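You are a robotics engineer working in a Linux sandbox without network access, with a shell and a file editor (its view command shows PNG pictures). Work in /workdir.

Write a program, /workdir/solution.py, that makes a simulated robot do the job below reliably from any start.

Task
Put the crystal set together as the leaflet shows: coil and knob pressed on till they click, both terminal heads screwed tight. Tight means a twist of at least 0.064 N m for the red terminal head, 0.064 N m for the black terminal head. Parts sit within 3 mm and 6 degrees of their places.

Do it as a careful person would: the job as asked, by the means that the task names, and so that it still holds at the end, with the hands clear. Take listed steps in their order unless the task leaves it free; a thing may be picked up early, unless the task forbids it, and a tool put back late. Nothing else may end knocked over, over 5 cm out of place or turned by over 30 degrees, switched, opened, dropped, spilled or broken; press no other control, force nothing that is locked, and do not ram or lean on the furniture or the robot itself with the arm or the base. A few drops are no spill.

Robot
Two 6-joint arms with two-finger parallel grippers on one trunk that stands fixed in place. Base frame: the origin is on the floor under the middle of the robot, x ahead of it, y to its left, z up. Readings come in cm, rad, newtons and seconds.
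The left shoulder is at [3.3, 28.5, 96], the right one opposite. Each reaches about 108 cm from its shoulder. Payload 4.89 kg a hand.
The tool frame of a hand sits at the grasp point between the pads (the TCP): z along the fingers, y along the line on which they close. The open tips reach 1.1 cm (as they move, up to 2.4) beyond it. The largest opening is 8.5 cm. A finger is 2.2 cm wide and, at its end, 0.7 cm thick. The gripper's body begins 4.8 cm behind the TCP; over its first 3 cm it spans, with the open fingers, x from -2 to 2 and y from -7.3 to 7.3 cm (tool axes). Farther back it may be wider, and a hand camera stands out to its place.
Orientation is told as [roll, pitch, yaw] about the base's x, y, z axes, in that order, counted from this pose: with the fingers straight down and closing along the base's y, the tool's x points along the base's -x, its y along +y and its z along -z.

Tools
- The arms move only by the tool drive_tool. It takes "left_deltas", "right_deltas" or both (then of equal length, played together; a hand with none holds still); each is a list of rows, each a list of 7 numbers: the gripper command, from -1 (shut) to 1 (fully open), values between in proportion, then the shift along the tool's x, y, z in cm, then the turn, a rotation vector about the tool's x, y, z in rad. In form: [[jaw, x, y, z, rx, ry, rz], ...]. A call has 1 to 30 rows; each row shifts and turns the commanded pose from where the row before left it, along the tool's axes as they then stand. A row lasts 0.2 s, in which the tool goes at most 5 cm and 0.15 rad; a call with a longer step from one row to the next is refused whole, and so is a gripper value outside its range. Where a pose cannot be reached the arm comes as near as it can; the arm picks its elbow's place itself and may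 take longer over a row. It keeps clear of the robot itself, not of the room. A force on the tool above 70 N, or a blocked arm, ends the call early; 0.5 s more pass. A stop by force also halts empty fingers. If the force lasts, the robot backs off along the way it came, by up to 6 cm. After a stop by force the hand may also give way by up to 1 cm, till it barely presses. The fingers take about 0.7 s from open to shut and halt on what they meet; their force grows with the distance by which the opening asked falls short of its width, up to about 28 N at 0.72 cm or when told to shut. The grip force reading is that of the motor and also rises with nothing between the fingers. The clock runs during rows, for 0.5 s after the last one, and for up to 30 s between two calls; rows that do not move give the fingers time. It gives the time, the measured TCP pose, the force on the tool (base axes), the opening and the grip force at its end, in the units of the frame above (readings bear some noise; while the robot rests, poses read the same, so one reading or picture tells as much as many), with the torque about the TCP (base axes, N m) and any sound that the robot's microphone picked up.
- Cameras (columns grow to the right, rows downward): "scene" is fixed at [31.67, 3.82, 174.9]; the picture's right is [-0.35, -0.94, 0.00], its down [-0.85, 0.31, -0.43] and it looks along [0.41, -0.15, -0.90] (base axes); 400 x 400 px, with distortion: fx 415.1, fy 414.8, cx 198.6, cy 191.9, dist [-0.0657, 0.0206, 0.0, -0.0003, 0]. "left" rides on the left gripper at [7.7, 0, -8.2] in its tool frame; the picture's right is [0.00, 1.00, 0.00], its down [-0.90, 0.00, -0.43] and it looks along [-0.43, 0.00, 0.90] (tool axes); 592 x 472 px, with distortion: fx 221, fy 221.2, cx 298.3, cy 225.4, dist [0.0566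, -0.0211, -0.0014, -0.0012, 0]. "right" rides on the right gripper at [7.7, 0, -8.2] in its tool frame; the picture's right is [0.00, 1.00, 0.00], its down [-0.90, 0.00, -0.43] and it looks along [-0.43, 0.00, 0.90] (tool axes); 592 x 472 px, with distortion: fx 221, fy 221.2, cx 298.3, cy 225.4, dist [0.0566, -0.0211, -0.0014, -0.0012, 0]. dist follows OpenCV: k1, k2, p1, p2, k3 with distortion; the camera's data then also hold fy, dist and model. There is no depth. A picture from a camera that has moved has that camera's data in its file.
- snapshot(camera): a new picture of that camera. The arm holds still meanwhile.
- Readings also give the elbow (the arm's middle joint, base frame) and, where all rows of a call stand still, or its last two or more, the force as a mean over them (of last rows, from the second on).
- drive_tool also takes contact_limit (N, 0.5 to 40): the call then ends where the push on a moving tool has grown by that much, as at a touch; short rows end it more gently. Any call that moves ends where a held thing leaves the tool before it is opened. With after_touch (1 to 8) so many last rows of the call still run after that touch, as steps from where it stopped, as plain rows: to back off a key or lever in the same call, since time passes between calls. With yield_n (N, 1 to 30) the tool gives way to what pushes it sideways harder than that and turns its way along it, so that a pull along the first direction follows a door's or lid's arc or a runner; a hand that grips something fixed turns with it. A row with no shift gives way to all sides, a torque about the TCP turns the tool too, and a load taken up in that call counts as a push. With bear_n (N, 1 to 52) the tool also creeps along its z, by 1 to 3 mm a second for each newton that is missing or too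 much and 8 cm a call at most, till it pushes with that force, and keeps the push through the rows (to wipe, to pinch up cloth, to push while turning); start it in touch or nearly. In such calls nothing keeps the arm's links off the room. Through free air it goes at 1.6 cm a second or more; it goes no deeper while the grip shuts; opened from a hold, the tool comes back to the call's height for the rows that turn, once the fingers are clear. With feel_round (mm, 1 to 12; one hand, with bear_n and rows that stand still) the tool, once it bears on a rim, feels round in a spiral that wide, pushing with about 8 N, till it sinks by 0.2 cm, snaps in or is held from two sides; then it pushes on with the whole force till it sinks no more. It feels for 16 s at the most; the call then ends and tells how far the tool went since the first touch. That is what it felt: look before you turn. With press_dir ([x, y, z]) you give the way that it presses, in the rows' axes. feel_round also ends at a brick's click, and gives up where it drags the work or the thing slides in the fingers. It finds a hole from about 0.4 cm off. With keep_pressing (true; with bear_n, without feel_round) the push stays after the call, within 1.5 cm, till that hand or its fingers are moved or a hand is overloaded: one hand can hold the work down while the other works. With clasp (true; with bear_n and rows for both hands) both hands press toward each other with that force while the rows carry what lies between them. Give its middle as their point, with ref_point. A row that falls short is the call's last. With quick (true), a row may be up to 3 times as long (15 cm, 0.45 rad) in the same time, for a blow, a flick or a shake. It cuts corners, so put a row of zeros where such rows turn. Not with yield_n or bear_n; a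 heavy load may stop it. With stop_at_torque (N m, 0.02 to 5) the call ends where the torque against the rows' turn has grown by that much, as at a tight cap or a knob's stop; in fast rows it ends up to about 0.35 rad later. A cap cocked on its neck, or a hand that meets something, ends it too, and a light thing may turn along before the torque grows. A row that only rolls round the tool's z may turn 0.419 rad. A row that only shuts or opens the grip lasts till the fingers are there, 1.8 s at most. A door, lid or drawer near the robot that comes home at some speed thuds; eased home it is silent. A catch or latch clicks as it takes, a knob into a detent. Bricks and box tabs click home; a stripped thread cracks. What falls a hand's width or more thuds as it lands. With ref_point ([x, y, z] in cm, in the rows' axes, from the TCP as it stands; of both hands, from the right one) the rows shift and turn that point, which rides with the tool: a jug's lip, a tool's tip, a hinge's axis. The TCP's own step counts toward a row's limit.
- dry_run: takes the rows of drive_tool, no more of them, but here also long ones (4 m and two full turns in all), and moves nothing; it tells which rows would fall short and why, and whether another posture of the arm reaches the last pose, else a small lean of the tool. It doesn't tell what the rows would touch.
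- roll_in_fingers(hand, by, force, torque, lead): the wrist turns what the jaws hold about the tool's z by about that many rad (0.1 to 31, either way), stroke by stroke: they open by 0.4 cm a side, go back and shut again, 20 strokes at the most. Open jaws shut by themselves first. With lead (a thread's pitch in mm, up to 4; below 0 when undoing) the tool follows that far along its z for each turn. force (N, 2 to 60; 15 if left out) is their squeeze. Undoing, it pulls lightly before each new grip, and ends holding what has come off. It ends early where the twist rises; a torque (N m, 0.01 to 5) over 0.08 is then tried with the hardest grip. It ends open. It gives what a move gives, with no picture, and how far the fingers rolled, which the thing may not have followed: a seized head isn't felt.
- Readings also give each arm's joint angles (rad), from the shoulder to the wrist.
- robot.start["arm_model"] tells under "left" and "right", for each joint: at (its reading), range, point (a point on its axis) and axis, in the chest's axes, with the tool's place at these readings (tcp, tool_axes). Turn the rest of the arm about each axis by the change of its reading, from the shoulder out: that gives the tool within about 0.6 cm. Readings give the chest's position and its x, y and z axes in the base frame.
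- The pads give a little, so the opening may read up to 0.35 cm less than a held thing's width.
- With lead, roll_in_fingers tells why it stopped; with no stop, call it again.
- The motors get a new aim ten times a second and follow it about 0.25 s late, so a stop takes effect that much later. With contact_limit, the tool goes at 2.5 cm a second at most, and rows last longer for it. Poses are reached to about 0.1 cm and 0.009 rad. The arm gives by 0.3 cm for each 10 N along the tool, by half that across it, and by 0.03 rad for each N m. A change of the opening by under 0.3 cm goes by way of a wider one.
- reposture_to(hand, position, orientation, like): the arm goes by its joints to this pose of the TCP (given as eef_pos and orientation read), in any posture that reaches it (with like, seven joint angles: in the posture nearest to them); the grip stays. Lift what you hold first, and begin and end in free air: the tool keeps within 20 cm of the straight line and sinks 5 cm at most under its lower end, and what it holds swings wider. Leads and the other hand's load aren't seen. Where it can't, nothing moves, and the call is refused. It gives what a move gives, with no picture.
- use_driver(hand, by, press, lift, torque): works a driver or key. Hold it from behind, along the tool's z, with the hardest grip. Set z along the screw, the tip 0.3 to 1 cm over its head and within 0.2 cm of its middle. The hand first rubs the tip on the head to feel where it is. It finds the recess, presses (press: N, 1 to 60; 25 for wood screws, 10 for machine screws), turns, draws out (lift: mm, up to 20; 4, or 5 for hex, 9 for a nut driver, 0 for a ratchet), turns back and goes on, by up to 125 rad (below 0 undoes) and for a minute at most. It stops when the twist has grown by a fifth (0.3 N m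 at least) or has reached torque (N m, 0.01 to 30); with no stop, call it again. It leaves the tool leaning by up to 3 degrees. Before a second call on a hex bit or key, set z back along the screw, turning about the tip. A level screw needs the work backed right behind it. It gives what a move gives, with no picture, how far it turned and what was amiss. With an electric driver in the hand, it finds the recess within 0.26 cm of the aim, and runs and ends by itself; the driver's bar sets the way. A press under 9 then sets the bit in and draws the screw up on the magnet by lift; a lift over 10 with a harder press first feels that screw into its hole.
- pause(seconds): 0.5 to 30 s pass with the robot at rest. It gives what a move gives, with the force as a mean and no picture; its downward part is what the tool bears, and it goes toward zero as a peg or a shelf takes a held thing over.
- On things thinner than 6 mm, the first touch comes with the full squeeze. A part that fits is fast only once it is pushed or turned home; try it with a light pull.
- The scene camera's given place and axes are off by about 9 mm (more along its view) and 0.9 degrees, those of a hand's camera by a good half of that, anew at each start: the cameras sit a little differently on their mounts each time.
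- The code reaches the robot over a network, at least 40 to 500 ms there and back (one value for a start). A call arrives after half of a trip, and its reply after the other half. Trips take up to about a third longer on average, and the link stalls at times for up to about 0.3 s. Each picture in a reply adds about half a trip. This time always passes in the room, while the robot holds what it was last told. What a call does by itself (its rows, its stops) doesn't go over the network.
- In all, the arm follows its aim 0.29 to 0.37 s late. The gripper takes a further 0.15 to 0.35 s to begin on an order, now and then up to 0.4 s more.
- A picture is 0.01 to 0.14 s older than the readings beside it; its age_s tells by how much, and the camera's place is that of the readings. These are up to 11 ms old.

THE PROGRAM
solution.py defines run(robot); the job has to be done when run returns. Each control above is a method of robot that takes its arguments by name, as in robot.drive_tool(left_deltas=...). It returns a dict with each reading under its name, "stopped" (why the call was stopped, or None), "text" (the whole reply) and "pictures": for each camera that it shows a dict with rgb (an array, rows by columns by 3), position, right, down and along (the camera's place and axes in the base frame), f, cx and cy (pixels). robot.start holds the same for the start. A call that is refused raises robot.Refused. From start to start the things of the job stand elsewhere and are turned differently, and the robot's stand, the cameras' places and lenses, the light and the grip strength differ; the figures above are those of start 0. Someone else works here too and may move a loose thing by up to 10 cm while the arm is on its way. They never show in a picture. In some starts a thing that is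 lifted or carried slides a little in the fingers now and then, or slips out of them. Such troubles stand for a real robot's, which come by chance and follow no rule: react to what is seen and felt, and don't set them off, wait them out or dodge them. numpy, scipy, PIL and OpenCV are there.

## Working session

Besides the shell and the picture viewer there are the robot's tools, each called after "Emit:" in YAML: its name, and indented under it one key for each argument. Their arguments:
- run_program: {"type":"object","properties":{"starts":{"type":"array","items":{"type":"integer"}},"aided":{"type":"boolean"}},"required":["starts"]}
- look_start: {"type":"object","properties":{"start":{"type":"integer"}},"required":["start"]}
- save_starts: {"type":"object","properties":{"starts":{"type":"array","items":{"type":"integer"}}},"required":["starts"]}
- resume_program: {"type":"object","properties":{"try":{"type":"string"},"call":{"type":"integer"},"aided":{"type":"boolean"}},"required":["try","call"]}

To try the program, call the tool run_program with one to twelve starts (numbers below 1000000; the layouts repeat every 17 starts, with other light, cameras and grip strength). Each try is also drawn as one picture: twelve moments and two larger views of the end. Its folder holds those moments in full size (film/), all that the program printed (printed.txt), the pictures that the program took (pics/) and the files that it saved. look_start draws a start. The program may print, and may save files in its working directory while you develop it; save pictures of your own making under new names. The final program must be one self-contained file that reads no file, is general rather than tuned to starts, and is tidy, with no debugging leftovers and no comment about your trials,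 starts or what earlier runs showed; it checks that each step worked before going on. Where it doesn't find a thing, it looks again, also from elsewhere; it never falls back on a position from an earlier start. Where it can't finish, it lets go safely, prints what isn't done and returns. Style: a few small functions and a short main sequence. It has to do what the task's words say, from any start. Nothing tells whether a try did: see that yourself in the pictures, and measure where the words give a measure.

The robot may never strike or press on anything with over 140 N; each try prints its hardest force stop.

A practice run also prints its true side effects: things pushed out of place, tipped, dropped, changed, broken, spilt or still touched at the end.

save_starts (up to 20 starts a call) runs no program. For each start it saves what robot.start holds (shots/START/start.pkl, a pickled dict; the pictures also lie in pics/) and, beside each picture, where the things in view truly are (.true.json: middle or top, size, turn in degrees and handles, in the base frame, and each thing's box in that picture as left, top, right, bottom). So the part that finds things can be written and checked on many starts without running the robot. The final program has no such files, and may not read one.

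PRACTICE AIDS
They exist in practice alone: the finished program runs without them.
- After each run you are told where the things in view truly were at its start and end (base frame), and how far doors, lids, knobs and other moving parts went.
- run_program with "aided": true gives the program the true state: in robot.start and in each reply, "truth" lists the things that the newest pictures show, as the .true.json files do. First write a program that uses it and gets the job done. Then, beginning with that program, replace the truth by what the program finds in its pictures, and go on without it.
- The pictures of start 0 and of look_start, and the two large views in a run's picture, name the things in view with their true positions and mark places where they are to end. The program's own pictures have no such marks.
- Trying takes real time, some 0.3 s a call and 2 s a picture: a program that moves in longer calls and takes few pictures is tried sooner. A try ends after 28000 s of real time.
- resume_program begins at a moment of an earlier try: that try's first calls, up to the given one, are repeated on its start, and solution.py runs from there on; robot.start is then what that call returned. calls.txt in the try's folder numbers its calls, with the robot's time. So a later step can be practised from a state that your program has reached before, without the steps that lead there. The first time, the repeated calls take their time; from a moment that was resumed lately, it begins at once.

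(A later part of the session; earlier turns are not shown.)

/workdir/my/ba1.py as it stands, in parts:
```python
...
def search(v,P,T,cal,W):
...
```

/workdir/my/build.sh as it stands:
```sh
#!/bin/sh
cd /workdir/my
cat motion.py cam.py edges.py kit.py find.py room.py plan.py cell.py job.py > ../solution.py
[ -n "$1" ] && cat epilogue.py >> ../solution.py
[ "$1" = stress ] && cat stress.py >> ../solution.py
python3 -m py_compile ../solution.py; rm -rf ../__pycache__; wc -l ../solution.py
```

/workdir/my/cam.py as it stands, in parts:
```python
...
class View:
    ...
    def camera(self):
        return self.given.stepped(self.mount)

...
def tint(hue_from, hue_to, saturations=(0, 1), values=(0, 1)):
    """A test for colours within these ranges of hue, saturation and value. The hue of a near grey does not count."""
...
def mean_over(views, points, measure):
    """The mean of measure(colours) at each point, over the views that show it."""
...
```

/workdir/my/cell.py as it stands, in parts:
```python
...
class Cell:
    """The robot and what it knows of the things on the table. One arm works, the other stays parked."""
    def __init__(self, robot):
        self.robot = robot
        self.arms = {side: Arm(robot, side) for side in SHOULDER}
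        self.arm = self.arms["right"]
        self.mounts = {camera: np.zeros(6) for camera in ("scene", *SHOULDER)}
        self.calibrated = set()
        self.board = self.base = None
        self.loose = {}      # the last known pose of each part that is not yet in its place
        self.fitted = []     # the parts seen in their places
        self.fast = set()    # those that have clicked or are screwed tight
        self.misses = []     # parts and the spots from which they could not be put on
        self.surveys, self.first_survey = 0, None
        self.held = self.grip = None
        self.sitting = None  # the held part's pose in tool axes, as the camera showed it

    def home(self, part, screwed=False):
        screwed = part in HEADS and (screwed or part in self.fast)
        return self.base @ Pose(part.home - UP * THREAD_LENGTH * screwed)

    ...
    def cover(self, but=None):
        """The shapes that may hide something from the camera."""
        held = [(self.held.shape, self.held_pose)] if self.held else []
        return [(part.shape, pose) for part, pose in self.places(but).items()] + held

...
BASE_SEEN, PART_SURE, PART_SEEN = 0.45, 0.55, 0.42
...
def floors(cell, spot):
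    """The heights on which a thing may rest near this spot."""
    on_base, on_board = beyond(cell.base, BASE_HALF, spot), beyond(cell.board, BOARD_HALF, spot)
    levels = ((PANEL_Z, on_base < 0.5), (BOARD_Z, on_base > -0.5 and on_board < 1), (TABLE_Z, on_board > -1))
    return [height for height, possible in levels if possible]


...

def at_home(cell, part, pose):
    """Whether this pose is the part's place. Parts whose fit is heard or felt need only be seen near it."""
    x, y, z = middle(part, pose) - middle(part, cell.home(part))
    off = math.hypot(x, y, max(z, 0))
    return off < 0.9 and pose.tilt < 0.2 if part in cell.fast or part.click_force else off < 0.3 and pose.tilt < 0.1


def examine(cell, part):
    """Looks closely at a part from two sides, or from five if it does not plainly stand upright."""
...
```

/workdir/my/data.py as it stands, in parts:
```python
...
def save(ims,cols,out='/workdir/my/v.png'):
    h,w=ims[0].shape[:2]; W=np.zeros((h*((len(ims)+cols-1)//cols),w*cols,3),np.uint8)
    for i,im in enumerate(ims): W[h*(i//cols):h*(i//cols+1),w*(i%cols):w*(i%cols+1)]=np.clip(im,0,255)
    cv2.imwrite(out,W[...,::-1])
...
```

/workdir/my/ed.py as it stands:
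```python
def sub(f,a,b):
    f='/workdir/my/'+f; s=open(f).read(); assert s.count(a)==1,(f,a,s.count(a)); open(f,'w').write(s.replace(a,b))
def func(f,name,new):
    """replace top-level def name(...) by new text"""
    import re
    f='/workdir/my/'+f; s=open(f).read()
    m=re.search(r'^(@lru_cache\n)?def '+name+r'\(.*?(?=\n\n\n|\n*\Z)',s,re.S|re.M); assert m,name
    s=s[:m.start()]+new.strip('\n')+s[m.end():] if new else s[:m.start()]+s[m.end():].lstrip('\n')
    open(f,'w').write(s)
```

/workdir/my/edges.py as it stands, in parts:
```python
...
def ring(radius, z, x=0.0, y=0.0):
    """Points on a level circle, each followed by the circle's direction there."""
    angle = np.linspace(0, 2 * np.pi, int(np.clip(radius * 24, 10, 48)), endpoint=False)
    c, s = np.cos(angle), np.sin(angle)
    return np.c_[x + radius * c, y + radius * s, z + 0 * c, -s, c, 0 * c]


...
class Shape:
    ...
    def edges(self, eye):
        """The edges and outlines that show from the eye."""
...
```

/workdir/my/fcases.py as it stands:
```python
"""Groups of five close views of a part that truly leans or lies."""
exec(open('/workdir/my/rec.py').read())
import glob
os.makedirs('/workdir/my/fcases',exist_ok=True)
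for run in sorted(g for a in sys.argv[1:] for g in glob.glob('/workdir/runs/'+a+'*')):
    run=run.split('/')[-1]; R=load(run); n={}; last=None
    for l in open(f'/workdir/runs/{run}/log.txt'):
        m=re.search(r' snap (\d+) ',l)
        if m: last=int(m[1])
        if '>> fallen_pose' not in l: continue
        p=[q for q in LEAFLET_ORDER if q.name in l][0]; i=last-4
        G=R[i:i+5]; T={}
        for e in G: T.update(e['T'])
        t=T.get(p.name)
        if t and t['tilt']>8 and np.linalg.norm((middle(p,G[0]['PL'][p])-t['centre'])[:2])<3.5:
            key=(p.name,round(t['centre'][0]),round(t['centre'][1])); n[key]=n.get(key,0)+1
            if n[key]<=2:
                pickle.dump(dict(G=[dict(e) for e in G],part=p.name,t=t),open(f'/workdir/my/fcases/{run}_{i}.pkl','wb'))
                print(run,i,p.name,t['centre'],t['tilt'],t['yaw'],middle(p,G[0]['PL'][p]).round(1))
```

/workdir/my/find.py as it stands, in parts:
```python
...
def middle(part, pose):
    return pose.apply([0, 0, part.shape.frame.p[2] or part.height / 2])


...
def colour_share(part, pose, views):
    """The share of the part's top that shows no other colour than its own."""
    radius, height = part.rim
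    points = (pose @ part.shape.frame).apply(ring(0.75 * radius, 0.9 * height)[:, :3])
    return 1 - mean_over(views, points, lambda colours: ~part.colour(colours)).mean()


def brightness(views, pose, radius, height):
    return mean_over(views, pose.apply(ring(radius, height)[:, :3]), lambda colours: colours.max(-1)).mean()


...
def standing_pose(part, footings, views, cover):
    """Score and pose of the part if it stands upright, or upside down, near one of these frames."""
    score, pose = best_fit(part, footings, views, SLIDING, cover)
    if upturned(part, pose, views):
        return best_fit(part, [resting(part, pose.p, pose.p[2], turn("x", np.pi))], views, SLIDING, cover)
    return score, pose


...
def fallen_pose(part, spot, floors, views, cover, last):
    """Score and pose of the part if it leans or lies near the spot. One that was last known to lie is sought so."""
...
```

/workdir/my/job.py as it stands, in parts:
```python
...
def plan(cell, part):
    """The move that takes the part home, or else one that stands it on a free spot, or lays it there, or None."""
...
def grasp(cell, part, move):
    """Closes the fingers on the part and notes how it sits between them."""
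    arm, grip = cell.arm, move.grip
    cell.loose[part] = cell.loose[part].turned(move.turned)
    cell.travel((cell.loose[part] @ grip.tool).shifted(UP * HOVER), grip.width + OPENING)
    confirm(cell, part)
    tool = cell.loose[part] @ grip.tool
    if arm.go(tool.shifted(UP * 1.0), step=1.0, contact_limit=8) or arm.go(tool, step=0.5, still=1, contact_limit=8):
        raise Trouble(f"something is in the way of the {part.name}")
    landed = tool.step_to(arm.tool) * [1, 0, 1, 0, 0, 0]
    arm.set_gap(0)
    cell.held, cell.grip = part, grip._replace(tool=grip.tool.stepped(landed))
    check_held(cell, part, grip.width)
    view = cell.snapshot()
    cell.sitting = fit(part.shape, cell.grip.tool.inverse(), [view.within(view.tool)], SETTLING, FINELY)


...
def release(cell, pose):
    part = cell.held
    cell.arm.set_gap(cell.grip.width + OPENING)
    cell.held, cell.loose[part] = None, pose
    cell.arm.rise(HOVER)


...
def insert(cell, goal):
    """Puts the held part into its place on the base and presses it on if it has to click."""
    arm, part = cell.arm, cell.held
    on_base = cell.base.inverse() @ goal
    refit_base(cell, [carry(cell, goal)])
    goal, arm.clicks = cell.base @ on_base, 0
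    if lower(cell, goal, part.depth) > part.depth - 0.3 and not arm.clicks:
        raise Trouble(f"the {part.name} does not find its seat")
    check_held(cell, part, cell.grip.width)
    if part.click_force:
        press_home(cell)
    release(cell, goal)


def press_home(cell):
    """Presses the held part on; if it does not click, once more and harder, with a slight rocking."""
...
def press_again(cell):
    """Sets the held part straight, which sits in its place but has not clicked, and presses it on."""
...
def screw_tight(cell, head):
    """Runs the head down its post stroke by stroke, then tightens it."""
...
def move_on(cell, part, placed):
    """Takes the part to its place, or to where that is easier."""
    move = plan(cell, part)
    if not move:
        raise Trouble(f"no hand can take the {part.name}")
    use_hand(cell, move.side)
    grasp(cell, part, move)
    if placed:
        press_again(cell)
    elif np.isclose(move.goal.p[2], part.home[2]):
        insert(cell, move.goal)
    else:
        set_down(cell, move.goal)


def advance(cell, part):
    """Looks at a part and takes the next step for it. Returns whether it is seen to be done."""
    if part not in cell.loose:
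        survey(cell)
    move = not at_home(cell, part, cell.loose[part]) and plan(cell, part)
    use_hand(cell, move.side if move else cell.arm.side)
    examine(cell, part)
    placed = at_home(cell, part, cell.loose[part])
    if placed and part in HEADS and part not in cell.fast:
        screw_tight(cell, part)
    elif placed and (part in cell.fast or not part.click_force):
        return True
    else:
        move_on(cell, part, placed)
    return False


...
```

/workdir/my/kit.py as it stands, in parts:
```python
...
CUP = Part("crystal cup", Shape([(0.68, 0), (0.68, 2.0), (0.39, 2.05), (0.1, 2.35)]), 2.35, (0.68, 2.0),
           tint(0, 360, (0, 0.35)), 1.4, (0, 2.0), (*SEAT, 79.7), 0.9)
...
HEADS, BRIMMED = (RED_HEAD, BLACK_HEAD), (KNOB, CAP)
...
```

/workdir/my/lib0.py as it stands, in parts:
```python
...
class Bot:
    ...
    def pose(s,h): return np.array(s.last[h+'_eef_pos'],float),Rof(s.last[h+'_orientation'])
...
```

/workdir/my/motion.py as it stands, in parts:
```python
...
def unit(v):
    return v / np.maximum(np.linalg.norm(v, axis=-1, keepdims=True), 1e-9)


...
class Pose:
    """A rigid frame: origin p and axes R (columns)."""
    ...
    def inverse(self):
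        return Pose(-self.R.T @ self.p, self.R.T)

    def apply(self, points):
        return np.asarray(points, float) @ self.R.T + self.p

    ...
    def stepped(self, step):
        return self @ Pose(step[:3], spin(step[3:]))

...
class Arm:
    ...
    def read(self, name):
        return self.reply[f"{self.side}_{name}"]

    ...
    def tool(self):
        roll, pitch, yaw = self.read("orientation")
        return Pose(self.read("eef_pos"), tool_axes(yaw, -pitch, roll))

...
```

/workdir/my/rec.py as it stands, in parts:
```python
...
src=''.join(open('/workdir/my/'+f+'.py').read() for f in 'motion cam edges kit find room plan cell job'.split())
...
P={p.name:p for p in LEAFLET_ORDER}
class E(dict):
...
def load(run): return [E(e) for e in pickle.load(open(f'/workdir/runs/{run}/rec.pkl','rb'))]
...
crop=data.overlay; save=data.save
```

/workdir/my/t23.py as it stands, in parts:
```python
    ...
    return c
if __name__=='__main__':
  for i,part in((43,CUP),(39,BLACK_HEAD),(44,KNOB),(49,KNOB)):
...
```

View /workdir/my/v.png

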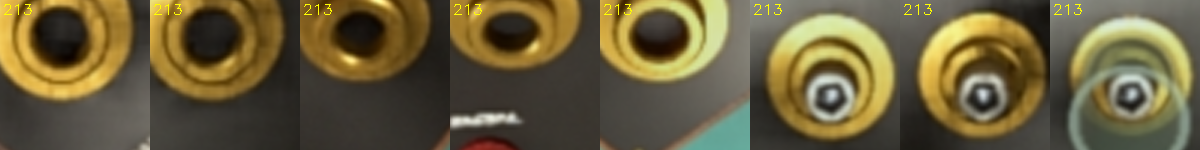

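```bash
cd /workdir; cat > my/t29.py <<'EOF'
exec(open('/workdir/my/rec.py').read())
import glob,types,collections
S=[]  # kind, pose, views
for c in pickle.load(open('/workdir/my/cups.pkl','rb')):
    V=[E(e)['view'] for e in c['G']]; foot=min((74,75.1,79.7),key=lambda z:abs(z-c['foot']))
    s,p=standing_pose(CUP,[Pose([*c['mid'][:2],foot])],V,[]); S.append(('up' if c['tilt']==0 else 'upturned',p,V))
    if len(S)%20==0: pass
def feats(p,V):
    out=[]
    for r,z in ((0.51,1.8),(0.57,2.0)):
        for vlo in (0,0.2,0.25,0.3):
            out.append(1-mean_over(V,p.apply(ring(r,z)[:,:3]),lambda c:~tint(0,360,(0,.35),(vlo,1))(c)).mean())
    return out
F=collections.defaultdict(list)
for k,p,V in S: F[k].append(feats(p,V))
S=None
for f in sorted(glob.glob('/workdir/my/fcases/*')):
    c=pickle.load(open(f,'rb'))
    if c['part']!=CUP.name or c['t']['tilt']>170: continue
    G=[E(e) for e in c['G']]; V=[e['view'] for e in G]; PL=G[-1]['PL']; cell=types.SimpleNamespace(base=G[-1]['B'],board=Pose(*G[-1]['board'])); spot=middle(CUP,PL[CUP])
    s,p=fallen_pose(CUP,spot,floors(cell,spot),V,[],Pose([0,0,0])); F['fallen'].append(feats(p,V))
for d in sorted(glob.glob('/workdir/runs/01[89]*')):
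    run=d.split('/')[-1]; R=load(run); snaps=[]; k=0; seen=0
    for l in open(d+'/log.txt'):
        m=re.search(r' snap (\d+) ',l)
        if m: snaps.append(int(m[1]))
        if '>> fallen_pose' in l: k=5
        if '>> examine' in l:
            n=k or 2; k=0; G=[R[i] for i in snaps[-n:]]; B=G[-1]['B']; T={}
            for e in G: T.update(e['T'])
            p=CUP; home=B@Pose(p.home); mid=middle(p,home); t=T.get(p.name)
            if seen>=3 or not t or np.linalg.norm((mid-t['centre'])[:2])<5: continue
            V=[e['view'] for e in G]
            if np.linalg.norm(V[0].camera.p+19*unit(V[0].tool.R@np.array([-.3,0,1]))-mid)>8.5: continue
            seen+=1; s,pose=standing_pose(p,[home,Pose([*mid[:2],79.6])],V,[])
            if s>0.36: F['empty'].append(feats(pose,V))
np.set_printoptions(precision=2,suppress=True,linewidth=150)
for k,v in F.items(): v=np.array(v); print(k,len(v),'\n min',v.min(0),'\n med',np.median(v,0),'\n max',v.max(0))
EOF
timeout 570 python3 my/t29.py
```

```text
up 66 
 min [0.88 0.79 0.75 0.58 0.92 0.92 0.88 0.88] 
 med [1.   1.   1.   0.96 1.   1.   1.   1.  ] 
 max [1. 1. 1. 1. 1. 1. 1. 1.]
upturned 2 
 min [0.17 0.17 0.15 0.15 0.12 0.12 0.12 0.12] 
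 med [0.2  0.2  0.19 0.18 0.18 0.18 0.17 0.16] 
 max [0.23 0.23 0.23 0.22 0.23 0.23 0.22 0.2 ]
fallen 5 
 min [0.9  0.88 0.77 0.73 0.71 0.69 0.55 0.4 ] 
 med [0.95 0.9  0.87 0.77 0.82 0.82 0.8  0.77] 
 max [1.   0.97 0.95 0.93 1.   0.95 0.89 0.8 ]
empty 53 
 min [0.08 0.   0.   0.   0.08 0.   0.   0.  ] 
 med [0.53 0.5  0.46 0.33 0.42 0.38 0.36 0.28] 
 max [0.96 0.96 0.96 0.96 0.96 0.96 0.96 0.96]
```

```bash
cd /workdir; cat > my/t30.py <<'EOF'
exec(open('/workdir/my/rec.py').read())
import glob,types,collections
out=[]
for d in sorted(glob.glob('/workdir/runs/01[89]*')+glob.glob('/workdir/runs/02[02]*')):
    run=d.split('/')[-1]; R=load(run); snaps=[]; k=0; seen=0
    for l in open(d+'/log.txt'):
        m=re.search(r' snap (\d+) ',l)
        if m: snaps.append(int(m[1]))
        if '>> fallen_pose' in l: k=5
        if '>> examine' in l or 'TROUBLE in examine' in l:
            n=k or 2; k=0; G=[R[i] for i in snaps[-n:]]; B=G[-1]['B']; T={}
            for e in G: T.update(e['T'])
            p=CUP; home=B@Pose(p.home); mid=middle(p,home); t=T.get(p.name)
            if (seen>=2 and n==2) or seen>=4 or CUP not in G[-1]['PL'] or not t or np.linalg.norm((mid-t['centre'])[:2])<5: continue
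            V=[e['view'] for e in G]
            if np.linalg.norm(V[0].camera.p+19*unit(V[0].tool.R@np.array([-.3,0,1]))-mid)>8.5: continue
            seen+=1; out.append(dict(run=run,G=[dict(e) for e in G]))
pickle.dump(out,open('/workdir/my/empty.pkl','wb')); print(len(out))
EOF
python3 my/t30.py; cat > my/t31.py <<'EOF'
exec(open('/workdir/my/rec.py').read())
rows=[]
for c in pickle.load(open('/workdir/my/empty.pkl','rb')):
    G=[E(e) for e in c['G']]; V=[e['view'] for e in G]; home=G[-1]['B']@Pose(CUP.home)
    s,p=standing_pose(CUP,[home,Pose([*home.p[:2],79.6])],V,[])
    sh=1-mean_over(V,p.apply(ring(.57,2.0*(p.tilt<3))[:,:3]),lambda c:~tint(0,360,(0,.35),(.3,1))(c)).mean()
    ims=[]
    for v in V[:2]:
        pts,_=CUP.shape.edges(p.inverse().apply(v.camera.p)); ims.append(crop(v,p.apply(pts),middle(CUP,home),60,200))
    rows.append((sh,s,c['run'],len(V),round(p.tilt),np.linalg.norm((p.p-home.p)[:2]),brightness(V,p,.25,2.05),brightness(V,p,.55,2.05),ims))
rows=sorted([r for r in rows if r[1]>.36],key=lambda r:-r[0])
for r in rows[:16]: print(f'{r[0]:.2f} score {r[1]:.2f}',*r[2:5],f'off {r[5]:.2f} b {r[6]:.0f} {r[7]:.0f}')
print(len(rows)); save([i for r in rows[:16] for i in r[-1]],8)
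EOF
python3 my/t31.py
```

```text
67
0.65 score 0.64 018_start57 2 3 off 0.12 b 159 165
0.65 score 0.56 018_start57 2 0 off 0.04 b 132 162
0.58 score 0.39 019_start67 2 0 off 0.58 b 114 143
0.58 score 0.54 020_start91 2 0 off 0.20 b 128 160
0.54 score 0.52 020_start91 2 0 off 0.19 b 132 163
0.50 score 0.52 019_start77 2 0 off 0.25 b 127 155
0.46 score 0.46 018_start53 2 0 off 0.30 b 117 147
0.42 score 0.55 018_start55 2 3 off 0.21 b 132 137
0.42 score 0.58 018_start60 2 3 off 0.23 b 141 150
0.42 score 0.40 019_start67 2 3 off 0.67 b 196 188
0.42 score 0.53 019_start72 2 3 off 0.24 b 113 113
0.42 score 0.50 019_start72 2 3 off 0.13 b 116 119
0.41 score 0.37 020_start95 5 3 off 0.39 b 180 185
0.38 score 0.55 018_start55 2 3 off 0.21 b 132 134
0.38 score 0.58 018_start60 2 3 off 0.20 b 141 150
0.38 score 0.44 019_start70 2 0 off 0.19 b 120 151
49
```

View /workdir/my/v.png

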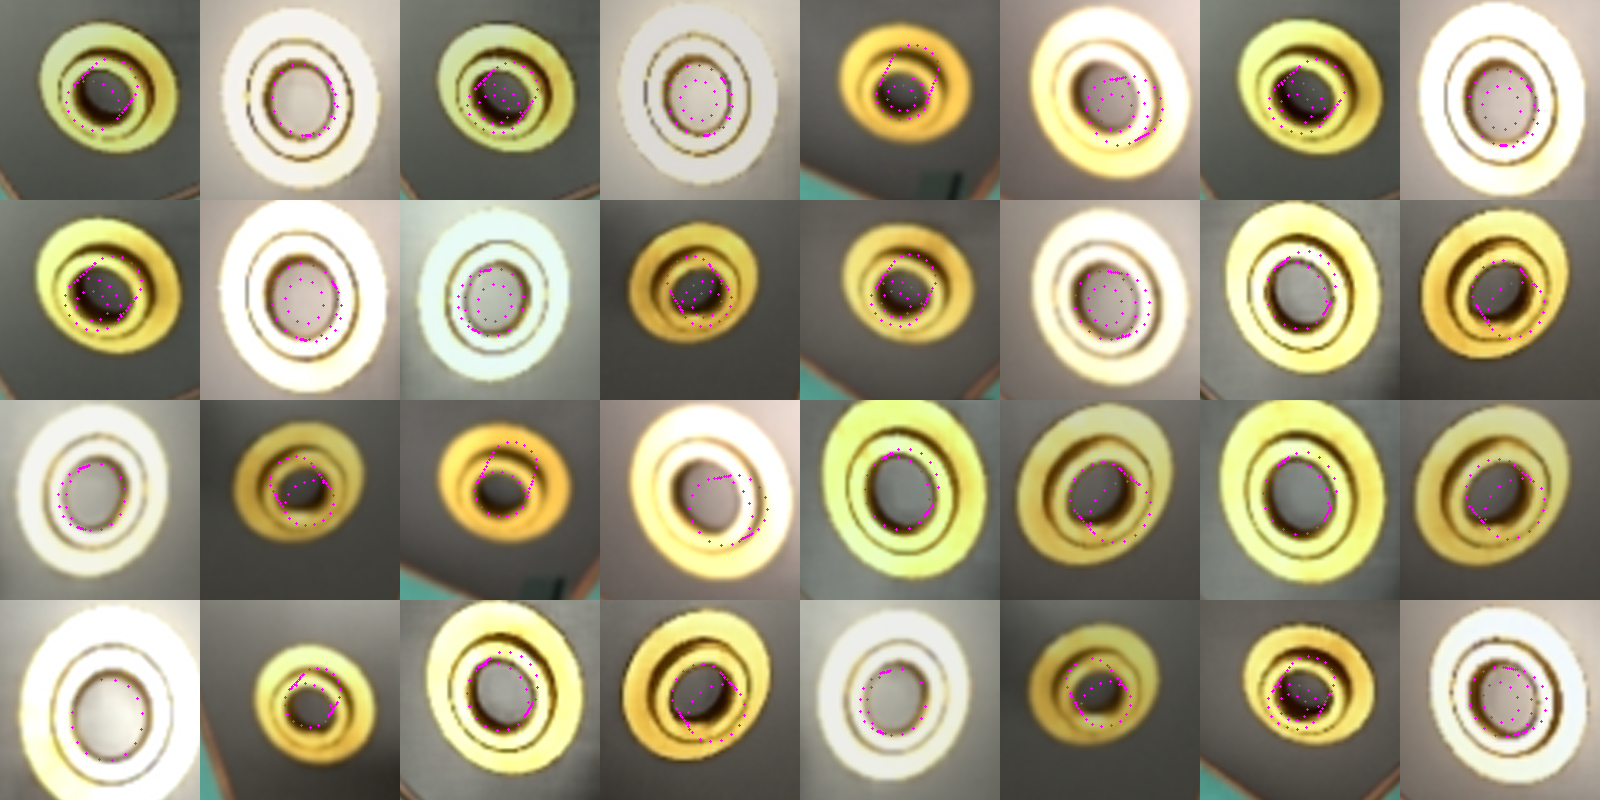

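```bash
cd /workdir; mkdir -p my/bak3; cp my/{motion,cam,edges,kit,find,room,plan,cell,job}.py my/bak3/; sed -i 's/\.fast\b/.secured/g' my/{cell,job,stress,epilogue}.py; python3 - <<'EOF'
exec(open('/workdir/my/ed.py').read())
sub('cell.py','''        self.loose = {}      # the last known pose of each part that is not yet in its place
        self.fitted = []     # the parts seen in their places
        self.secured = set()    # those that have clicked or are screwed tight
        self.misses = []     # parts and the spots from which they could not be put on
''','''        self.loose = {}         # the last known pose of each part that is not yet in its place
        self.secured = set()    # the parts that the hand has felt home: seated, clicked or screwed tight
        self.fitted = []        # those that were then seen in their places
        self.misses = []        # parts and the spots from which they could not be put on
''')
sub('cell.py',"self.sitting = None  # the held","self.sitting = None     # the held")
func('cell.py','at_home','''
def at_home(cell, part, pose):
    """Whether this pose is the part's place. One that a click or a tight thread holds need only be seen near it."""
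    x, y, z = middle(part, pose) - middle(part, cell.home(part))
    held_fast = part.click_force or part in HEADS and part in cell.secured
    shift, tilt = (0.9, 0.2) if held_fast else (0.3, 0.1)
    return math.hypot(x, y, max(z, 0)) < shift and pose.tilt < tilt
''')
sub('cell.py','''    felt = at_home(cell, part, pose) and (part in HEADS or part in cell.secured)
    if score < (PART_SEEN if felt else PART_SURE):
''','''    tested_by_hand = at_home(cell, part, pose) and (part in HEADS or part.click_force and part in cell.secured)
    if score < (PART_SEEN if tested_by_hand else PART_SURE):
''')
sub('find.py','''    points = (pose @ part.shape.frame).apply(ring(0.75 * radius, 0.9 * height)[:, :3])
''','''    points = (pose @ part.shape.frame).apply(ring(0.75 * radius, 0.9 * height if pose.tilt < 3 else 0.0)[:, :3])
''')
sub('find.py',"The share of the part's top that shows no other","The share of the part's upper face that shows no other")
sub('job.py','''    cell.held, cell.grip = part, grip._replace(tool=grip.tool.stepped(landed))
''','''    cell.held, cell.grip = part, grip._replace(tool=grip.tool.stepped(landed))
    cell.secured.discard(part)
''')
sub('job.py','''    if part.click_force:
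        press_home(cell)
    release(cell, goal)
''','''    if part.click_force:
        press_home(cell)
    elif part not in HEADS:
        cell.secured.add(part)
    release(cell, goal)
''')
sub('job.py','''    if placed:
        press_again(cell)''','''    if placed and part.click_force:
        press_again(cell)''')
sub('job.py','''    if placed and part in HEADS and part not in cell.secured:
        screw_tight(cell, part)
    elif placed and (part in cell.secured or not part.click_force):
        return True
    else:
''','''    if placed and part in cell.secured:
        return True
    if placed and part in HEADS:
        screw_tight(cell, part)
    else:
''')
sub('job.py',"Returns whether it is seen to be done.","Returns whether it was felt and is seen to be done.")
EOF
sed -n '/^def advance/,/^def put_on/p' my/job.py; my/build.sh dev; python3 my/mock.py 39; cat > /tmp/u.py <<'EOF'
exec(open('/workdir/my/rec.py').read())
for c in pickle.load(open('/workdir/my/cups.pkl','rb'))[-3:]:
    V=[E(e)['view'] for e in c['G']]; foot=min((74,75.1,79.7),key=lambda z:abs(z-c['foot']))
    for W in (V[:2],V):
        s,p=standing_pose(CUP,[Pose([*c['mid'][:2],foot])],W,[]); print(c['tilt'],len(W),round(s,2),round(p.tilt,2),round(colour_share(CUP,p,W),2))
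EOF
python3 /tmp/u.py
```

```text
def advance(cell, part):
    """Looks at a part and takes the next step for it. Returns whether it was felt and is seen to be done."""
    if part not in cell.loose:
        survey(cell)
    move = not at_home(cell, part, cell.loose[part]) and plan(cell, part)
    use_hand(cell, move.side if move else cell.arm.side)
    examine(cell, part)
    placed = at_home(cell, part, cell.loose[part])
    if placed and part in cell.secured:
        return True
    if placed and part in HEADS:
        screw_tight(cell, part)
    else:
        move_on(cell, part, placed)
    return False


def put_on(cell, part):
1596 ../solution.py
The crystal set is put together.
time 707.8000000000136 calls 407 cpu 35
0 2 0.8 0.0 1.0
0 2 0.8 0.0 1.0
180 2 0.53 3.14 1.0
180 5 0.55 3.14 1.0
180 2 0.43 3.14 1.0
180 5 0.49 3.14 0.95
```

```bash
cd /workdir; my/build.sh stress
```

```text
1628 ../solution.py
```

Emit:
run_program:
  starts: [221,224,227,229,232,235]
  aided: true

```text
start 221: the program ran to its end; ended at 2385 s after 984 calls; force stops 0; side effects: none; picture: runs/024_start221/film.png
truly, at the start (base frame, cm): crystal set middle [79.4, 5.5, 78.3], turned 33.0 degrees; crystal cup middle [60.1, 13.5, 76.3], turned -116.0 degrees; glass tube middle [63.1, -14.1, 76.0], turned -86.0 degrees; whisker cap middle [67.4, 13.5, 78.0], turned -44.0 degrees; green ring coil middle [93.1, -10.3, 79.8], turned -44.0 degrees; cream skirted knob middle [87.0, -12.3, 76.1], turned -109.0 degrees; red terminal head middle [52.0, 0.7, 75.9], turned -41.0 degrees; black terminal head middle [61.7, 16.7, 75.9], turned 88.0 degrees; blue t-shirt middle [48.4, 32.6, 78.8]; wash basket middle [47.4, 30.4, 76.5], turned -135.0 degrees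; teal job board middle [77.1, -1.6, 75.8], turned -44.0 degrees
truly, at the end (base frame, cm): crystal set middle [79.4, 5.5, 78.3], turned 33.0 degrees; crystal cup middle [74.1, 4.1, 80.9], turned -152.0 degrees; glass tube middle [74.1, 4.1, 81.9], turned 16.0 degrees; whisker cap middle [74.1, 4.0, 84.2], turned -65.0 degrees; green ring coil middle [92.3, -1.1, 75.9], turned -26.0 degrees; cream skirted knob middle [81.6, 3.6, 81.3], turned -73.0 degrees; red terminal head middle [52.0, 0.7, 75.9], turned -41.0 degrees; black terminal head middle [61.7, 16.7, 75.9], turned 88.0 degrees; blue t-shirt middle [48.4, 32.6, 78.8]; wash basket middle [47.4, 30.4, 76.5], turned -135.0 degrees
drop knob
Trying again: dropped.
OK knob 538
drop crystal cup
Trying again: dropped.
OK crystal cup 374
drop glass tube
Trying again: dropped.
Trying again: the glass tube is not where it was expected.
OK glass tube 345
drop whisker cap
Trying again: dropped.
Trying again: the whisker cap is not where it was expected.
OK whisker cap 302
drop coil
Trying again: dropped.
Trying again: no hand can take the coil.
Trying again: no hand can take the coil.
Trying again: no hand can take the coil.
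Trying again: no hand can take the coil.
Trying again: no hand can take the coil.
Trying again: no hand can take the coil.
Trying again: no hand can take the coil.
Trying again: no hand can take the coil.
FAILED coil
The crystal set is put together.
time 2385.2 calls 984 cpu 710

start 224: the program ran to its end; ended at 1581 s after 761 calls; force stops 0; side effects: none; picture: runs/024_start224/film.png
truly, at the start (base frame, cm): crystal set middle [77.7, 9.3, 78.3], turned -102.0 degrees; crystal cup middle [61.9, -4.0, 75.2], turned -72.0 degrees; glass tube middle [54.2, 12.2, 77.1], turned 5.0 degrees; whisker cap middle [64.7, 23.7, 78.0], turned -45.0 degrees; green ring coil middle [90.2, -0.4, 79.8], turned -45.0 degrees; cream skirted knob middle [68.7, -7.8, 76.1], turned 180.0 degrees; red terminal head middle [76.3, -12.1, 75.9], turned 44.0 degrees; black terminal head middle [48.8, 19.2, 75.9], turned 176.0 degrees; blue t-shirt middle [44.9, 43.2, 78.8]; wash basket middle [43.8, 41.0, 76.5], turned -135.0 degrees; teal job board middle [74.2, 8.5, 75.8], turned -45.0 degrees
truly, at the end (base frame, cm): crystal set middle [77.7, 9.3, 78.3], turned -102.0 degrees; crystal cup middle [80.5, 14.0, 80.9], turned -27.0 degrees; glass tube middle [80.5, 13.9, 81.9], turned 73.0 degrees; whisker cap middle [80.4, 13.9, 84.2], turned -58.0 degrees; green ring coil middle [88.0, 3.5, 76.8], turned -84.0 degrees; cream skirted knob middle [74.8, 9.0, 81.3], turned -180.0 degrees; red terminal head middle [76.3, -12.1, 75.9], turned 44.0 degrees; black terminal head middle [48.8, 19.2, 75.9], turned 176.0 degrees; blue t-shirt middle [44.9, 43.2, 78.8]; wash basket middle [43.8, 41.0, 76.5], turned -135.0 degrees
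drop knob
Trying again: dropped.
OK knob 191
drop crystal cup
Trying again: dropped.
OK crystal cup 264
drop glass tube
Trying again: dropped.
OK glass tube 215
drop whisker cap
Trying again: dropped.
OK whisker cap 127
drop coil
Trying again: dropped.
Trying again: no hand can take the coil.
Trying again: no hand can take the coil.
Trying again: no hand can take the coil.
Trying again: no hand can take the coil.
Trying again: no hand can take the coil.
Trying again: no hand can take the coil.
Trying again: no hand can take the coil.
Trying again: no hand can take the coil.
FAILED coil
The crystal set is put together.
time 1581.1 calls 761 cpu 501

start 227: the program ran to its end; ended at 1667 s after 718 calls; force stops 0; side effects: none; picture: runs/024_start227/film.png
truly, at the start (base frame, cm): crystal set middle [81.0, 13.7, 78.3], turned 145.0 degrees; crystal cup middle [67.9, -9.9, 75.2], turned 153.0 degrees; glass tube middle [76.4, 1.3, 77.1], turned -46.0 degrees; whisker cap middle [68.2, 20.2, 78.0], turned -45.0 degrees; green ring coil middle [93.7, -3.9, 79.8], turned -45.0 degrees; cream skirted knob middle [78.0, -18.2, 76.1], turned 150.0 degrees; red terminal head middle [68.4, -0.1, 75.9], turned -51.0 degrees; black terminal head middle [58.9, -4.0, 74.8], turned 64.0 degrees; blue t-shirt middle [48.4, 39.6, 78.8]; wash basket middle [47.4, 37.5, 76.5], turned -135.0 degrees; teal job board middle [77.8, 4.9, 75.8], turned -45.0 degrees
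truly, at the end (base frame, cm): crystal set middle [81.0, 13.7, 78.3], turned 145.0 degrees; glass tube middle [84.2, 9.2, 81.9], turned -63.0 degrees; whisker cap middle [71.1, 18.9, 78.1], turned -82.0 degrees; green ring coil middle [75.8, 12.8, 84.3], turned -35.0 degrees; cream skirted knob middle [82.0, 16.5, 81.3], turned -61.0 degrees; red terminal head middle [68.4, -0.1, 75.9], turned -51.0 degrees; black terminal head middle [58.9, -4.0, 74.8], turned 64.0 degrees; blue t-shirt middle [48.4, 39.6, 78.8]; wash basket middle [47.4, 37.5, 76.5], turned -135.0 degrees
drop knob
Trying again: dropped.
OK knob 231
drop crystal cup
Trying again: dropped.
OK crystal cup 161
drop glass tube
Trying again: dropped.
OK glass tube 228
drop whisker cap
Trying again: dropped.
Trying again: the whisker cap is not where it was expected.
Trying again: the whisker cap is not where it was expected.
Trying again: the whisker cap is not where it was expected.
Trying again: the whisker cap is not where it was expected.
Trying again: the whisker cap is not where it was expected.
Trying again: the whisker cap is not where it was expected.
Trying again: the whisker cap is not where it was expected.
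Trying again: the whisker cap is not where it was expected.
FAILED whisker cap
drop coil
Trying again: dropped.
OK coil 138
The crystal set is put together.
time 1666.6 calls 718 cpu 620

start 229: the program ran to its end; ended at 1795 s after 758 calls; force stops 0; side effects: cs tube broken; picture: runs/024_start229/film.png
truly, at the start (base frame, cm): crystal set middle [79.1, 0.4, 78.3], turned -46.0 degrees; crystal cup middle [69.5, -2.8, 76.3], turned -178.0 degrees; glass tube middle [56.0, 6.0, 77.1], turned 21.0 degrees; whisker cap middle [68.3, 14.4, 78.0], turned -46.0 degrees; green ring coil middle [93.4, -10.1, 79.8], turned -46.0 degrees; cream skirted knob middle [85.8, -18.4, 76.1], turned -91.0 degrees; red terminal head middle [63.5, 15.4, 75.9], turned -113.0 degrees; black terminal head middle [59.0, -11.0, 74.8], turned 80.0 degrees; blue t-shirt middle [48.4, 32.6, 78.8]; wash basket middle [47.4, 30.4, 76.5], turned -135.0 degrees
truly, at the end (base frame, cm): crystal set middle [79.1, 0.4, 78.3], turned -46.0 degrees; crystal cup middle [76.8, 5.4, 80.9], turned -49.0 degrees; glass tube middle [-624.4, -570.7, -6000.1], turned 1.0 degrees; whisker cap middle [68.3, 14.4, 78.0], turned -46.0 degrees; green ring coil middle [84.3, 0.4, 84.3], turned 134.0 degrees; cream skirted knob middle [77.6, -2.1, 81.3], turned -2.0 degrees; red terminal head middle [63.5, 15.4, 75.9], turned -113.0 degrees; black terminal head middle [59.0, -11.0, 74.8], turned 80.0 degrees; blue t-shirt middle [48.4, 32.6, 78.8]; wash basket middle [47.4, 30.4, 76.5], turned -135.0 degrees
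drop knob
Trying again: dropped.
OK knob 288
drop crystal cup
Trying again: dropped.
Trying again: stopped in row 30 (right hand): the held thing left the tool; the commanded pose is now the measured one.
OK crystal cup 478
Trying again: the glass tube has been moved.
drop glass tube
Trying again: dropped.
Trying again: the glass tube is not where it was expected.
Trying again: the glass tube is not where it was expected.
Trying again: the glass tube is not where it was expected.
Trying again: the glass tube is not where it was expected.
Trying again: the glass tube is not where it was expected.
Trying again: the glass tube is not where it was expected.
Trying again: the glass tube is not where it was expected.
FAILED glass tube
drop coil
Trying again: dropped.
OK coil 163
The crystal set is put together.
time 1795.2 calls 758 cpu 587

start 232: the program ran to its end; ended at 1660 s after 646 calls; force stops 0; side effects: none; picture: runs/024_start232/film.png
truly, at the start (base frame, cm): crystal set middle [80.0, 0.5, 78.3], turned -143.0 degrees; crystal cup middle [59.4, -19.2, 75.2], turned 71.0 degrees; glass tube middle [73.2, -20.7, 77.1], turned 42.0 degrees; whisker cap middle [68.6, 7.9, 78.0], turned -45.0 degrees; green ring coil middle [94.0, -16.2, 79.8], turned -45.0 degrees; cream skirted knob middle [99.0, -12.6, 76.1], turned -99.0 degrees; red terminal head middle [62.3, -4.5, 75.9], turned 115.0 degrees; black terminal head middle [70.0, -10.1, 75.9], turned -18.0 degrees; blue t-shirt middle [48.4, 25.5, 78.8]; wash basket middle [47.4, 23.3, 76.5], turned -135.0 degrees; teal job board middle [78.1, -7.3, 75.8], turned -45.0 degrees; yellow duster middle [70.0, 40.8, 75.8]
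truly, at the end (base frame, cm): crystal set middle [80.0, 0.5, 78.3], turned -143.0 degrees; crystal cup middle [85.2, 2.2, 80.9], turned 81.0 degrees; glass tube middle [92.5, -1.7, 76.6], turned -80.0 degrees; whisker cap middle [68.6, 7.9, 78.0], turned -45.0 degrees; green ring coil middle [79.3, -4.8, 84.3], turned 37.0 degrees; cream skirted knob middle [77.7, 2.3, 81.3], turned 144.0 degrees; red terminal head middle [62.3, -4.5, 75.9], turned 115.0 degrees; black terminal head middle [70.0, -10.1, 75.9], turned -18.0 degrees; blue t-shirt middle [48.4, 25.5, 78.8]
drop knob
Trying again: dropped.
OK knob 220
drop crystal cup
Trying again: dropped.
OK crystal cup 172
drop glass tube
Trying again: dropped.
Trying again: no hand can take the glass tube.
Trying again: no hand can take the glass tube.
Trying again: the glass tube is not where it was expected.
Trying again: the glass tube is not where it was expected.
Trying again: the glass tube is not where it was expected.
Trying again: the glass tube is not where it was expected.
Trying again: the glass tube is not where it was expected.
Trying again: no hand can take the glass tube.
FAILED glass tube
drop coil
Trying again: dropped.
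OK coil 238
The crystal set is put together.
time 1660.3 calls 646 cpu 568

start 235: the program ran to its end; ended at 2030 s after 806 calls; force stops 0; side effects: none; picture: runs/024_start235/film.png
truly, at the start (base frame, cm): crystal set middle [90.3, 8.7, 78.3], turned 91.0 degrees; crystal cup middle [83.9, -17.8, 76.3], turned 128.0 degrees; glass tube middle [56.7, 13.1, 77.1], turned -101.0 degrees; whisker cap middle [74.2, 19.6, 78.0], turned -47.0 degrees; green ring coil middle [98.9, -5.1, 79.8], turned -47.0 degrees; cream skirted knob middle [92.4, -16.3, 76.1], turned -167.0 degrees; red terminal head middle [73.1, 25.1, 75.9], turned 24.0 degrees; black terminal head middle [61.9, 9.8, 75.9], turned 76.0 degrees; blue t-shirt middle [55.5, 39.6, 78.8]; wash basket middle [54.4, 37.5, 76.5], turned -135.0 degrees; yellow duster middle [77.1, 55.0, 75.8]; teal job board middle [83.3, 4.2, 75.8], turned -47.0 degrees
truly, at the end (base frame, cm): crystal set middle [90.3, 8.7, 78.3], turned 91.0 degrees; crystal cup middle [88.6, 3.5, 80.9], turned 119.0 degrees; glass tube middle [88.6, 3.4, 81.9], turned -24.0 degrees; whisker cap middle [88.5, 3.4, 84.2], turned -115.0 degrees; green ring coil middle [82.7, 7.1, 79.2], turned -82.0 degrees; cream skirted knob middle [93.1, 9.5, 81.3], turned -146.0 degrees; red terminal head middle [73.2, 25.1, 75.9], turned 24.0 degrees; black terminal head middle [61.9, 9.8, 75.9], turned 76.0 degrees; blue t-shirt middle [55.5, 39.6, 78.8]; wash basket middle [54.4, 37.5, 76.5], turned -135.0 degrees
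drop knob
Trying again: dropped.
OK knob 225
drop crystal cup
Trying again: dropped.
OK crystal cup 183
drop glass tube
Trying again: dropped.
OK glass tube 260
drop whisker cap
Trying again: dropped.
Trying again: stopped in row 9 (right hand): the held thing left the tool; the commanded pose is now the measured one.
OK whisker cap 415
drop coil
Trying again: dropped.
Trying again: the coil is not where it was expected.
Trying again: the coil is not where it was expected.
Trying again: the coil is not where it was expected.
Trying again: the coil is not where it was expected.
Trying again: the coil is not where it was expected.
Trying again: the coil is not where it was expected.
Trying again: no hand can take the coil.
Trying again: the coil is not where it was expected.
FAILED coil
The crystal set is put together.
time 2029.9 calls 806 cpu 561
```

```bash
cd /workdir; for a in "221 coil" "224 coil" "235 coil" "227 whisker cap" "229 glass tube" "232 glass tube"; do set -- $a; s=$1; shift; echo "== $s $*"; my/sh 024_start$s "$*" 9; done; grep -A6 "DROP glass" runs/024_start229/log.txt | cut -c1-260;  grep -B3 "DROP glass" runs/024_start229/log.txt | cut -c1-300; python3 my/fcases.py 024 | wc -l
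```

```text
== 221 coil
1604.1 !! DROP 4 9
1604.1 !! TROUBLE in advance dropped
1660.2 >> lk mid [91.56 -3.58 80.92] foot z 75.10 tilt 0 yaw -44 TRUE [92.3, -1.1, 75.9] yaw -26.0 tilt 91 z [75.0, 76.8]
1660.2 >> plan right cost 1.47 grip 0.40 w 5.97 [1.57 0.40 0.25] [0.17 -0.27 6.45] goal [80.54 10.68 79.90] tilt 0.0
1681.1 >> standing_pose 0.15 mid [91.57 -3.86 80.92] foot z 75.10 tilt 0 yaw -51
1695.6 >> fallen_pose 0.62 mid [92.91 0.16 75.78] foot z 76.01 tilt 92 yaw 156
1695.6 >> standing_pose 0.13 mid [91.29 -3.55 80.92] foot z 75.10 tilt 0 yaw -45
1695.6 >> colour_share 1.00
1695.6 >> examine mid [92.91 0.16 75.78] foot z 76.01 tilt 92 yaw 156 TRUE [92.3, -1.1, 75.9] yaw -26.0 tilt 91 z [75.0, 76.8]
== 224 coil
 822.9 !! DROP 7 10
 822.9 !! TROUBLE in advance dropped
 868.5 >> lk mid [87.30 3.06 80.92] foot z 75.10 tilt 0 yaw -48 TRUE [88.0, 3.5, 76.8] yaw -84.0 tilt 84 z [74.4, 79.3]
 868.5 >> plan left cost 1.34 grip 0.00 w 1.37 [0.00 0.20 0.00] [-0.09 0.00 8.57] goal [80.57 4.75 79.90] tilt 0.0
 896.0 >> standing_pose 0.16 mid [86.95 3.17 80.92] foot z 75.10 tilt 0 yaw -48
 908.2 >> fallen_pose 0.64 mid [89.32 3.86 76.94] foot z 76.34 tilt 84 yaw 97
 908.2 >> standing_pose 0.15 mid [87.14 3.32 80.92] foot z 75.10 tilt 0 yaw -49
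 908.2 >> colour_share 1.00
 908.2 >> examine mid [89.32 3.86 76.94] foot z 76.34 tilt 84 yaw 97 TRUE [88.0, 3.5, 76.8] yaw -84.0 tilt 84 z [74.4, 79.3]
== 235 coil
1120.3 !! DROP 6 10
1120.3 !! TROUBLE in advance dropped
1177.9 >> lk mid [81.43 5.36 80.92] foot z 75.10 tilt 0 yaw -54 TRUE [82.7, 7.1, 79.2] yaw -82.0 tilt 149 z [74.4, 84.1]
1177.9 >> plan left cost 1.26 grip 0.00 w 1.37 [0.00 0.00 0.00] [0.00 0.00 8.58] goal [86.47 12.36 79.90] tilt 0.0
1207.5 >> standing_pose 0.12 mid [81.51 5.32 80.92] foot z 75.10 tilt 0 yaw -43
1222.8 >> fallen_pose 0.35 mid [82.40 6.62 77.82] foot z 83.21 tilt 158 yaw 93
1222.8 >> standing_pose 0.12 mid [81.11 5.33 80.92] foot z 75.10 tilt 0 yaw -44
1222.8 !! TROUBLE in advance the is not where it was expected
1288.0 >> lk mid [80.50 6.79 80.92] foot z 75.10 tilt 0 yaw -47 TRUE [82.7, 7.1, 79.2] yaw -82.0 tilt 149 z [74.4, 84.1]
== 227 whisker cap
 646.7 !! DROP 1 6
 646.7 !! TROUBLE in advance dropped
 695.2 >> lk mid [71.07 19.09 78.00] foot z 75.90 tilt 0 yaw -45 TRUE [71.1, 18.9, 78.1] yaw -82.0 tilt 35 z [75.2, 81.1]
 695.2 >> plan left cost 4.18 grip 2.40 w 1.3 [0.00 0.00 0.00] [0.00 0.00 5.33] goal [84.21 9.20 82.10] tilt 0.0
 728.5 >> standing_pose 0.29 mid [71.29 18.89 77.20] foot z 75.10 tilt 0 yaw -45
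 742.8 >> fallen_pose 0.36 mid [71.16 18.93 78.19] foot z 80.28 tilt 176 yaw -157
 742.8 >> standing_pose 0.23 mid [68.31 20.42 78.00] foot z 75.90 tilt 0 yaw -45
 742.8 !! TROUBLE in advance the is not where it was expected
 818.6 >> lk mid [71.08 19.12 78.00] foot z 75.90 tilt 0 yaw -45 TRUE [71.1, 18.9, 78.1] yaw -82.0 tilt 35 z [75.2, 81.1]
== 229 glass tube
 892.0 !! DROP 4 9
 892.0 !! TROUBLE in advance dropped
 943.2 >> lk mid [77.57 6.47 81.90] foot z 79.90 tilt 0 yaw -46 TRUE [-624.4, -570.7, -6000.1] yaw 1.0 tilt 94 z [-6002.0, -5998.3]
 943.2 >> plan right cost 1.74 grip 1.20 w 3.09 [0.00 0.00 0.00] [0.00 0.00 3.85] goal [76.75 5.33 79.90] tilt 0.0
 966.5 >> standing_pose 0.36 mid [76.40 5.30 81.90] foot z 79.90 tilt 0 yaw -46
 980.9 >> fallen_pose 0.27 mid [77.41 6.45 82.08] foot z 80.23 tilt 22 yaw 150
 980.9 >> standing_pose 0.29 mid [76.37 5.42 81.90] foot z 79.90 tilt 0 yaw -46
 980.9 !! TROUBLE in advance the is not where it was expected
1046.7 >> lk mid [95.33 -8.28 77.10] foot z 75.10 tilt 0 yaw -46 TRUE [-624.4, -570.7, -6000.1] yaw 1.0 tilt 94 z [-6002.0, -5998.3]
== 232 glass tube
 432.4 !! DROP 6 11
 432.4 !! TROUBLE in advance dropped
 489.6 >> lk mid [91.18 -1.63 77.10] foot z 75.10 tilt 0 yaw -45 TRUE [92.5, -1.7, 76.6] yaw -80.0 tilt 90 z [74.8, 78.5]
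 489.6 >> plan left cost 5.68 grip 1.25 w 3.09 [0.00 -0.20 0.00] [-0.07 0.00 4.02] goal [85.28 2.15 79.90] tilt 0.0
 555.2 >> standing_pose 0.18 mid [91.23 -1.50 77.10] foot z 75.10 tilt 0 yaw -45
 570.8 >> fallen_pose 0.48 mid [92.35 -1.75 76.65] foot z 76.65 tilt 90 yaw 99
 570.8 >> standing_pose 0.16 mid [91.73 -1.56 77.10] foot z 75.10 tilt 0 yaw -45
 570.8 >> colour_share 1.00
 570.8 >> examine mid [92.35 -1.75 76.65] foot z 76.65 tilt 90 yaw 99 TRUE [92.5, -1.7, 76.6] yaw -80.0 tilt 90 z [74.8, 78.5]
 892.0 !! DROP glass tube 4 9
 892.0 !! TROUBLE in insert dropped
 892.0 !! TROUBLE in advance dropped
 893.4 #369 r set_gap<let_go<put_on 1  [76.63 5.34 86.91] [0.00 0.01 1.03] F [0.5 0.1 0.5] T [0.02 -0.03 0.00] gap 5.16 0.2
 895.2 #370 r rise<let_go<put_on 4  [76.66 5.22 90.13] [0.00 0.01 1.03] F [0.8 -0.3 0.4] T [0.00 0.02 0.01] gap 5.16 0.1 heard: crash
 896.2 #371 r rise<overview<survey 1  [76.67 5.23 91.07] [0.00 0.01 1.03] F [0.4 0.3 0.2] T [-0.04 -0.01 0.02] gap 5.16 0.1
 897.9 #372 r set_gap<overview<survey 1  [76.67 5.23 91.11] [0.00 0.01 1.03] F [0.7 0.6 0.1] T [-0.02 -0.02 0.01] gap 8.51 0.0
 887.2 >> grasp (0.2s) glass tube mid [63.52 0.06 77.10] foot z 75.10 tilt 0 yaw 29
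 889.2 #367 r rise<carry<insert 4  [63.57 -0.04 82.08] [-0.01 0.01 0.51] F [-0.9 0.4 0.3] T [-0.03 0.00 0.00] gap 3.06 34.4
 892.0 #368 r _t<carry<insert 9  [76.62 5.34 86.90] [0.00 0.01 1.03] F [-0.4 -0.2 -0.4] T [-0.01 0.00 0.00] gap 3.93 0.1
 892.0 !! DROP glass tube 4 9
37
```

```bash
cd /workdir; ls my/fcases | grep 024 | tr '\n' ' '; cat > my/t32.py <<'EOF'
"""why no hand can take it"""
exec(open('/workdir/my/rec.py').read())
import types,collections
ims=[]
def case(run,name):
    R=load(run); last=None; snap=None
    for l in open(f'/workdir/runs/{run}/log.txt'):
        m=re.search(r' snap (\d+) ',l)
        if m: last=int(m[1])
        if 'no hand can take the '+name in l: snap=last; break
    G=R[snap-4:snap+1]; p=P[name]; V=[e['view'] for e in G]; e=G[-1]
    c=Cell.__new__(Cell); c.board=Pose(*e['board']); c.base=e['B']; c.loose=dict(e['PL']); c.fitted=[]; c.held=None; c.secured=set(); c.arm=types.SimpleNamespace(side=e['cam'])
    spot=middle(p,c.loose[p]); s,c.loose[p]=fallen_pose(p,spot,floors(c,spot),V,c.cover(p),Pose([0,0,0]))
    return c,p,V
if __name__=='__main__':
  keep=[]
  for run,name in (('024_start221','coil'),('024_start224','coil'),('022_start126','coil'),('024_start232','glass tube'),('022_start133','glass tube')):
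    c,p,V=case(run,name); src=c.loose[p]; keep.append((run,name,c.board.p,c.board.R,c.base.p,c.base.R,{q.name:(z.p,z.R) for q,z in c.loose.items()}))
    print(run,name,'board xy',c.board.inverse().apply(middle(p,src)).round(1),'tilt',round(src.tilt,2),'plan',bool(plan(c,p)))
    for v in (V[0],V[3]):
        pts,_=p.shape.edges(src.inverse().apply(v.camera.p)); ims.append(crop(v,src.apply(pts),middle(p,src),300,400))
  pickle.dump(keep,open('/workdir/my/stuck.pkl','wb')); save(ims,4)
EOF
python3 my/t32.py
```

```text
024_start221_106.pkl 024_start221_140.pkl 024_start221_160.pkl 024_start221_173.pkl 024_start221_249.pkl 024_start221_269.pkl 024_start221_29.pkl 024_start221_37.pkl 024_start221_45.pkl 024_start221_53.pkl 024_start221_87.pkl 024_start221_98.pkl 024_start224_159.pkl 024_start224_179.pkl 024_start224_55.pkl 024_start224_63.pkl 024_start224_97.pkl 024_start227_118.pkl 024_start227_138.pkl 024_start227_282.pkl 024_start227_84.pkl 024_start229_101.pkl 024_start229_29.pkl 024_start229_297.pkl 024_start229_63.pkl 024_start229_71.pkl 024_start229_93.pkl 024_start232_103.pkl 024_start232_247.pkl 024_start232_255.pkl 024_start232_83.pkl 024_start235_118.pkl 024_start235_140.pkl 024_start235_151.pkl 024_start235_180.pkl 024_start235_200.pkl 024_start235_84.pkl 024_start221 coil board xy [10.  12.5 75.8] tilt 1.61 plan False
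024_start224 coil board xy [14.   7.6 76.9] tilt 1.47 plan False
022_start126 coil board xy [13.8  6.3 76.9] tilt 1.49 plan False
024_start232 glass tube board xy [ 6.1 14.1 76.6] tilt 1.57 plan False
022_start133 glass tube board xy [-4.8  2.2 76.6] tilt 1.57 plan True
```

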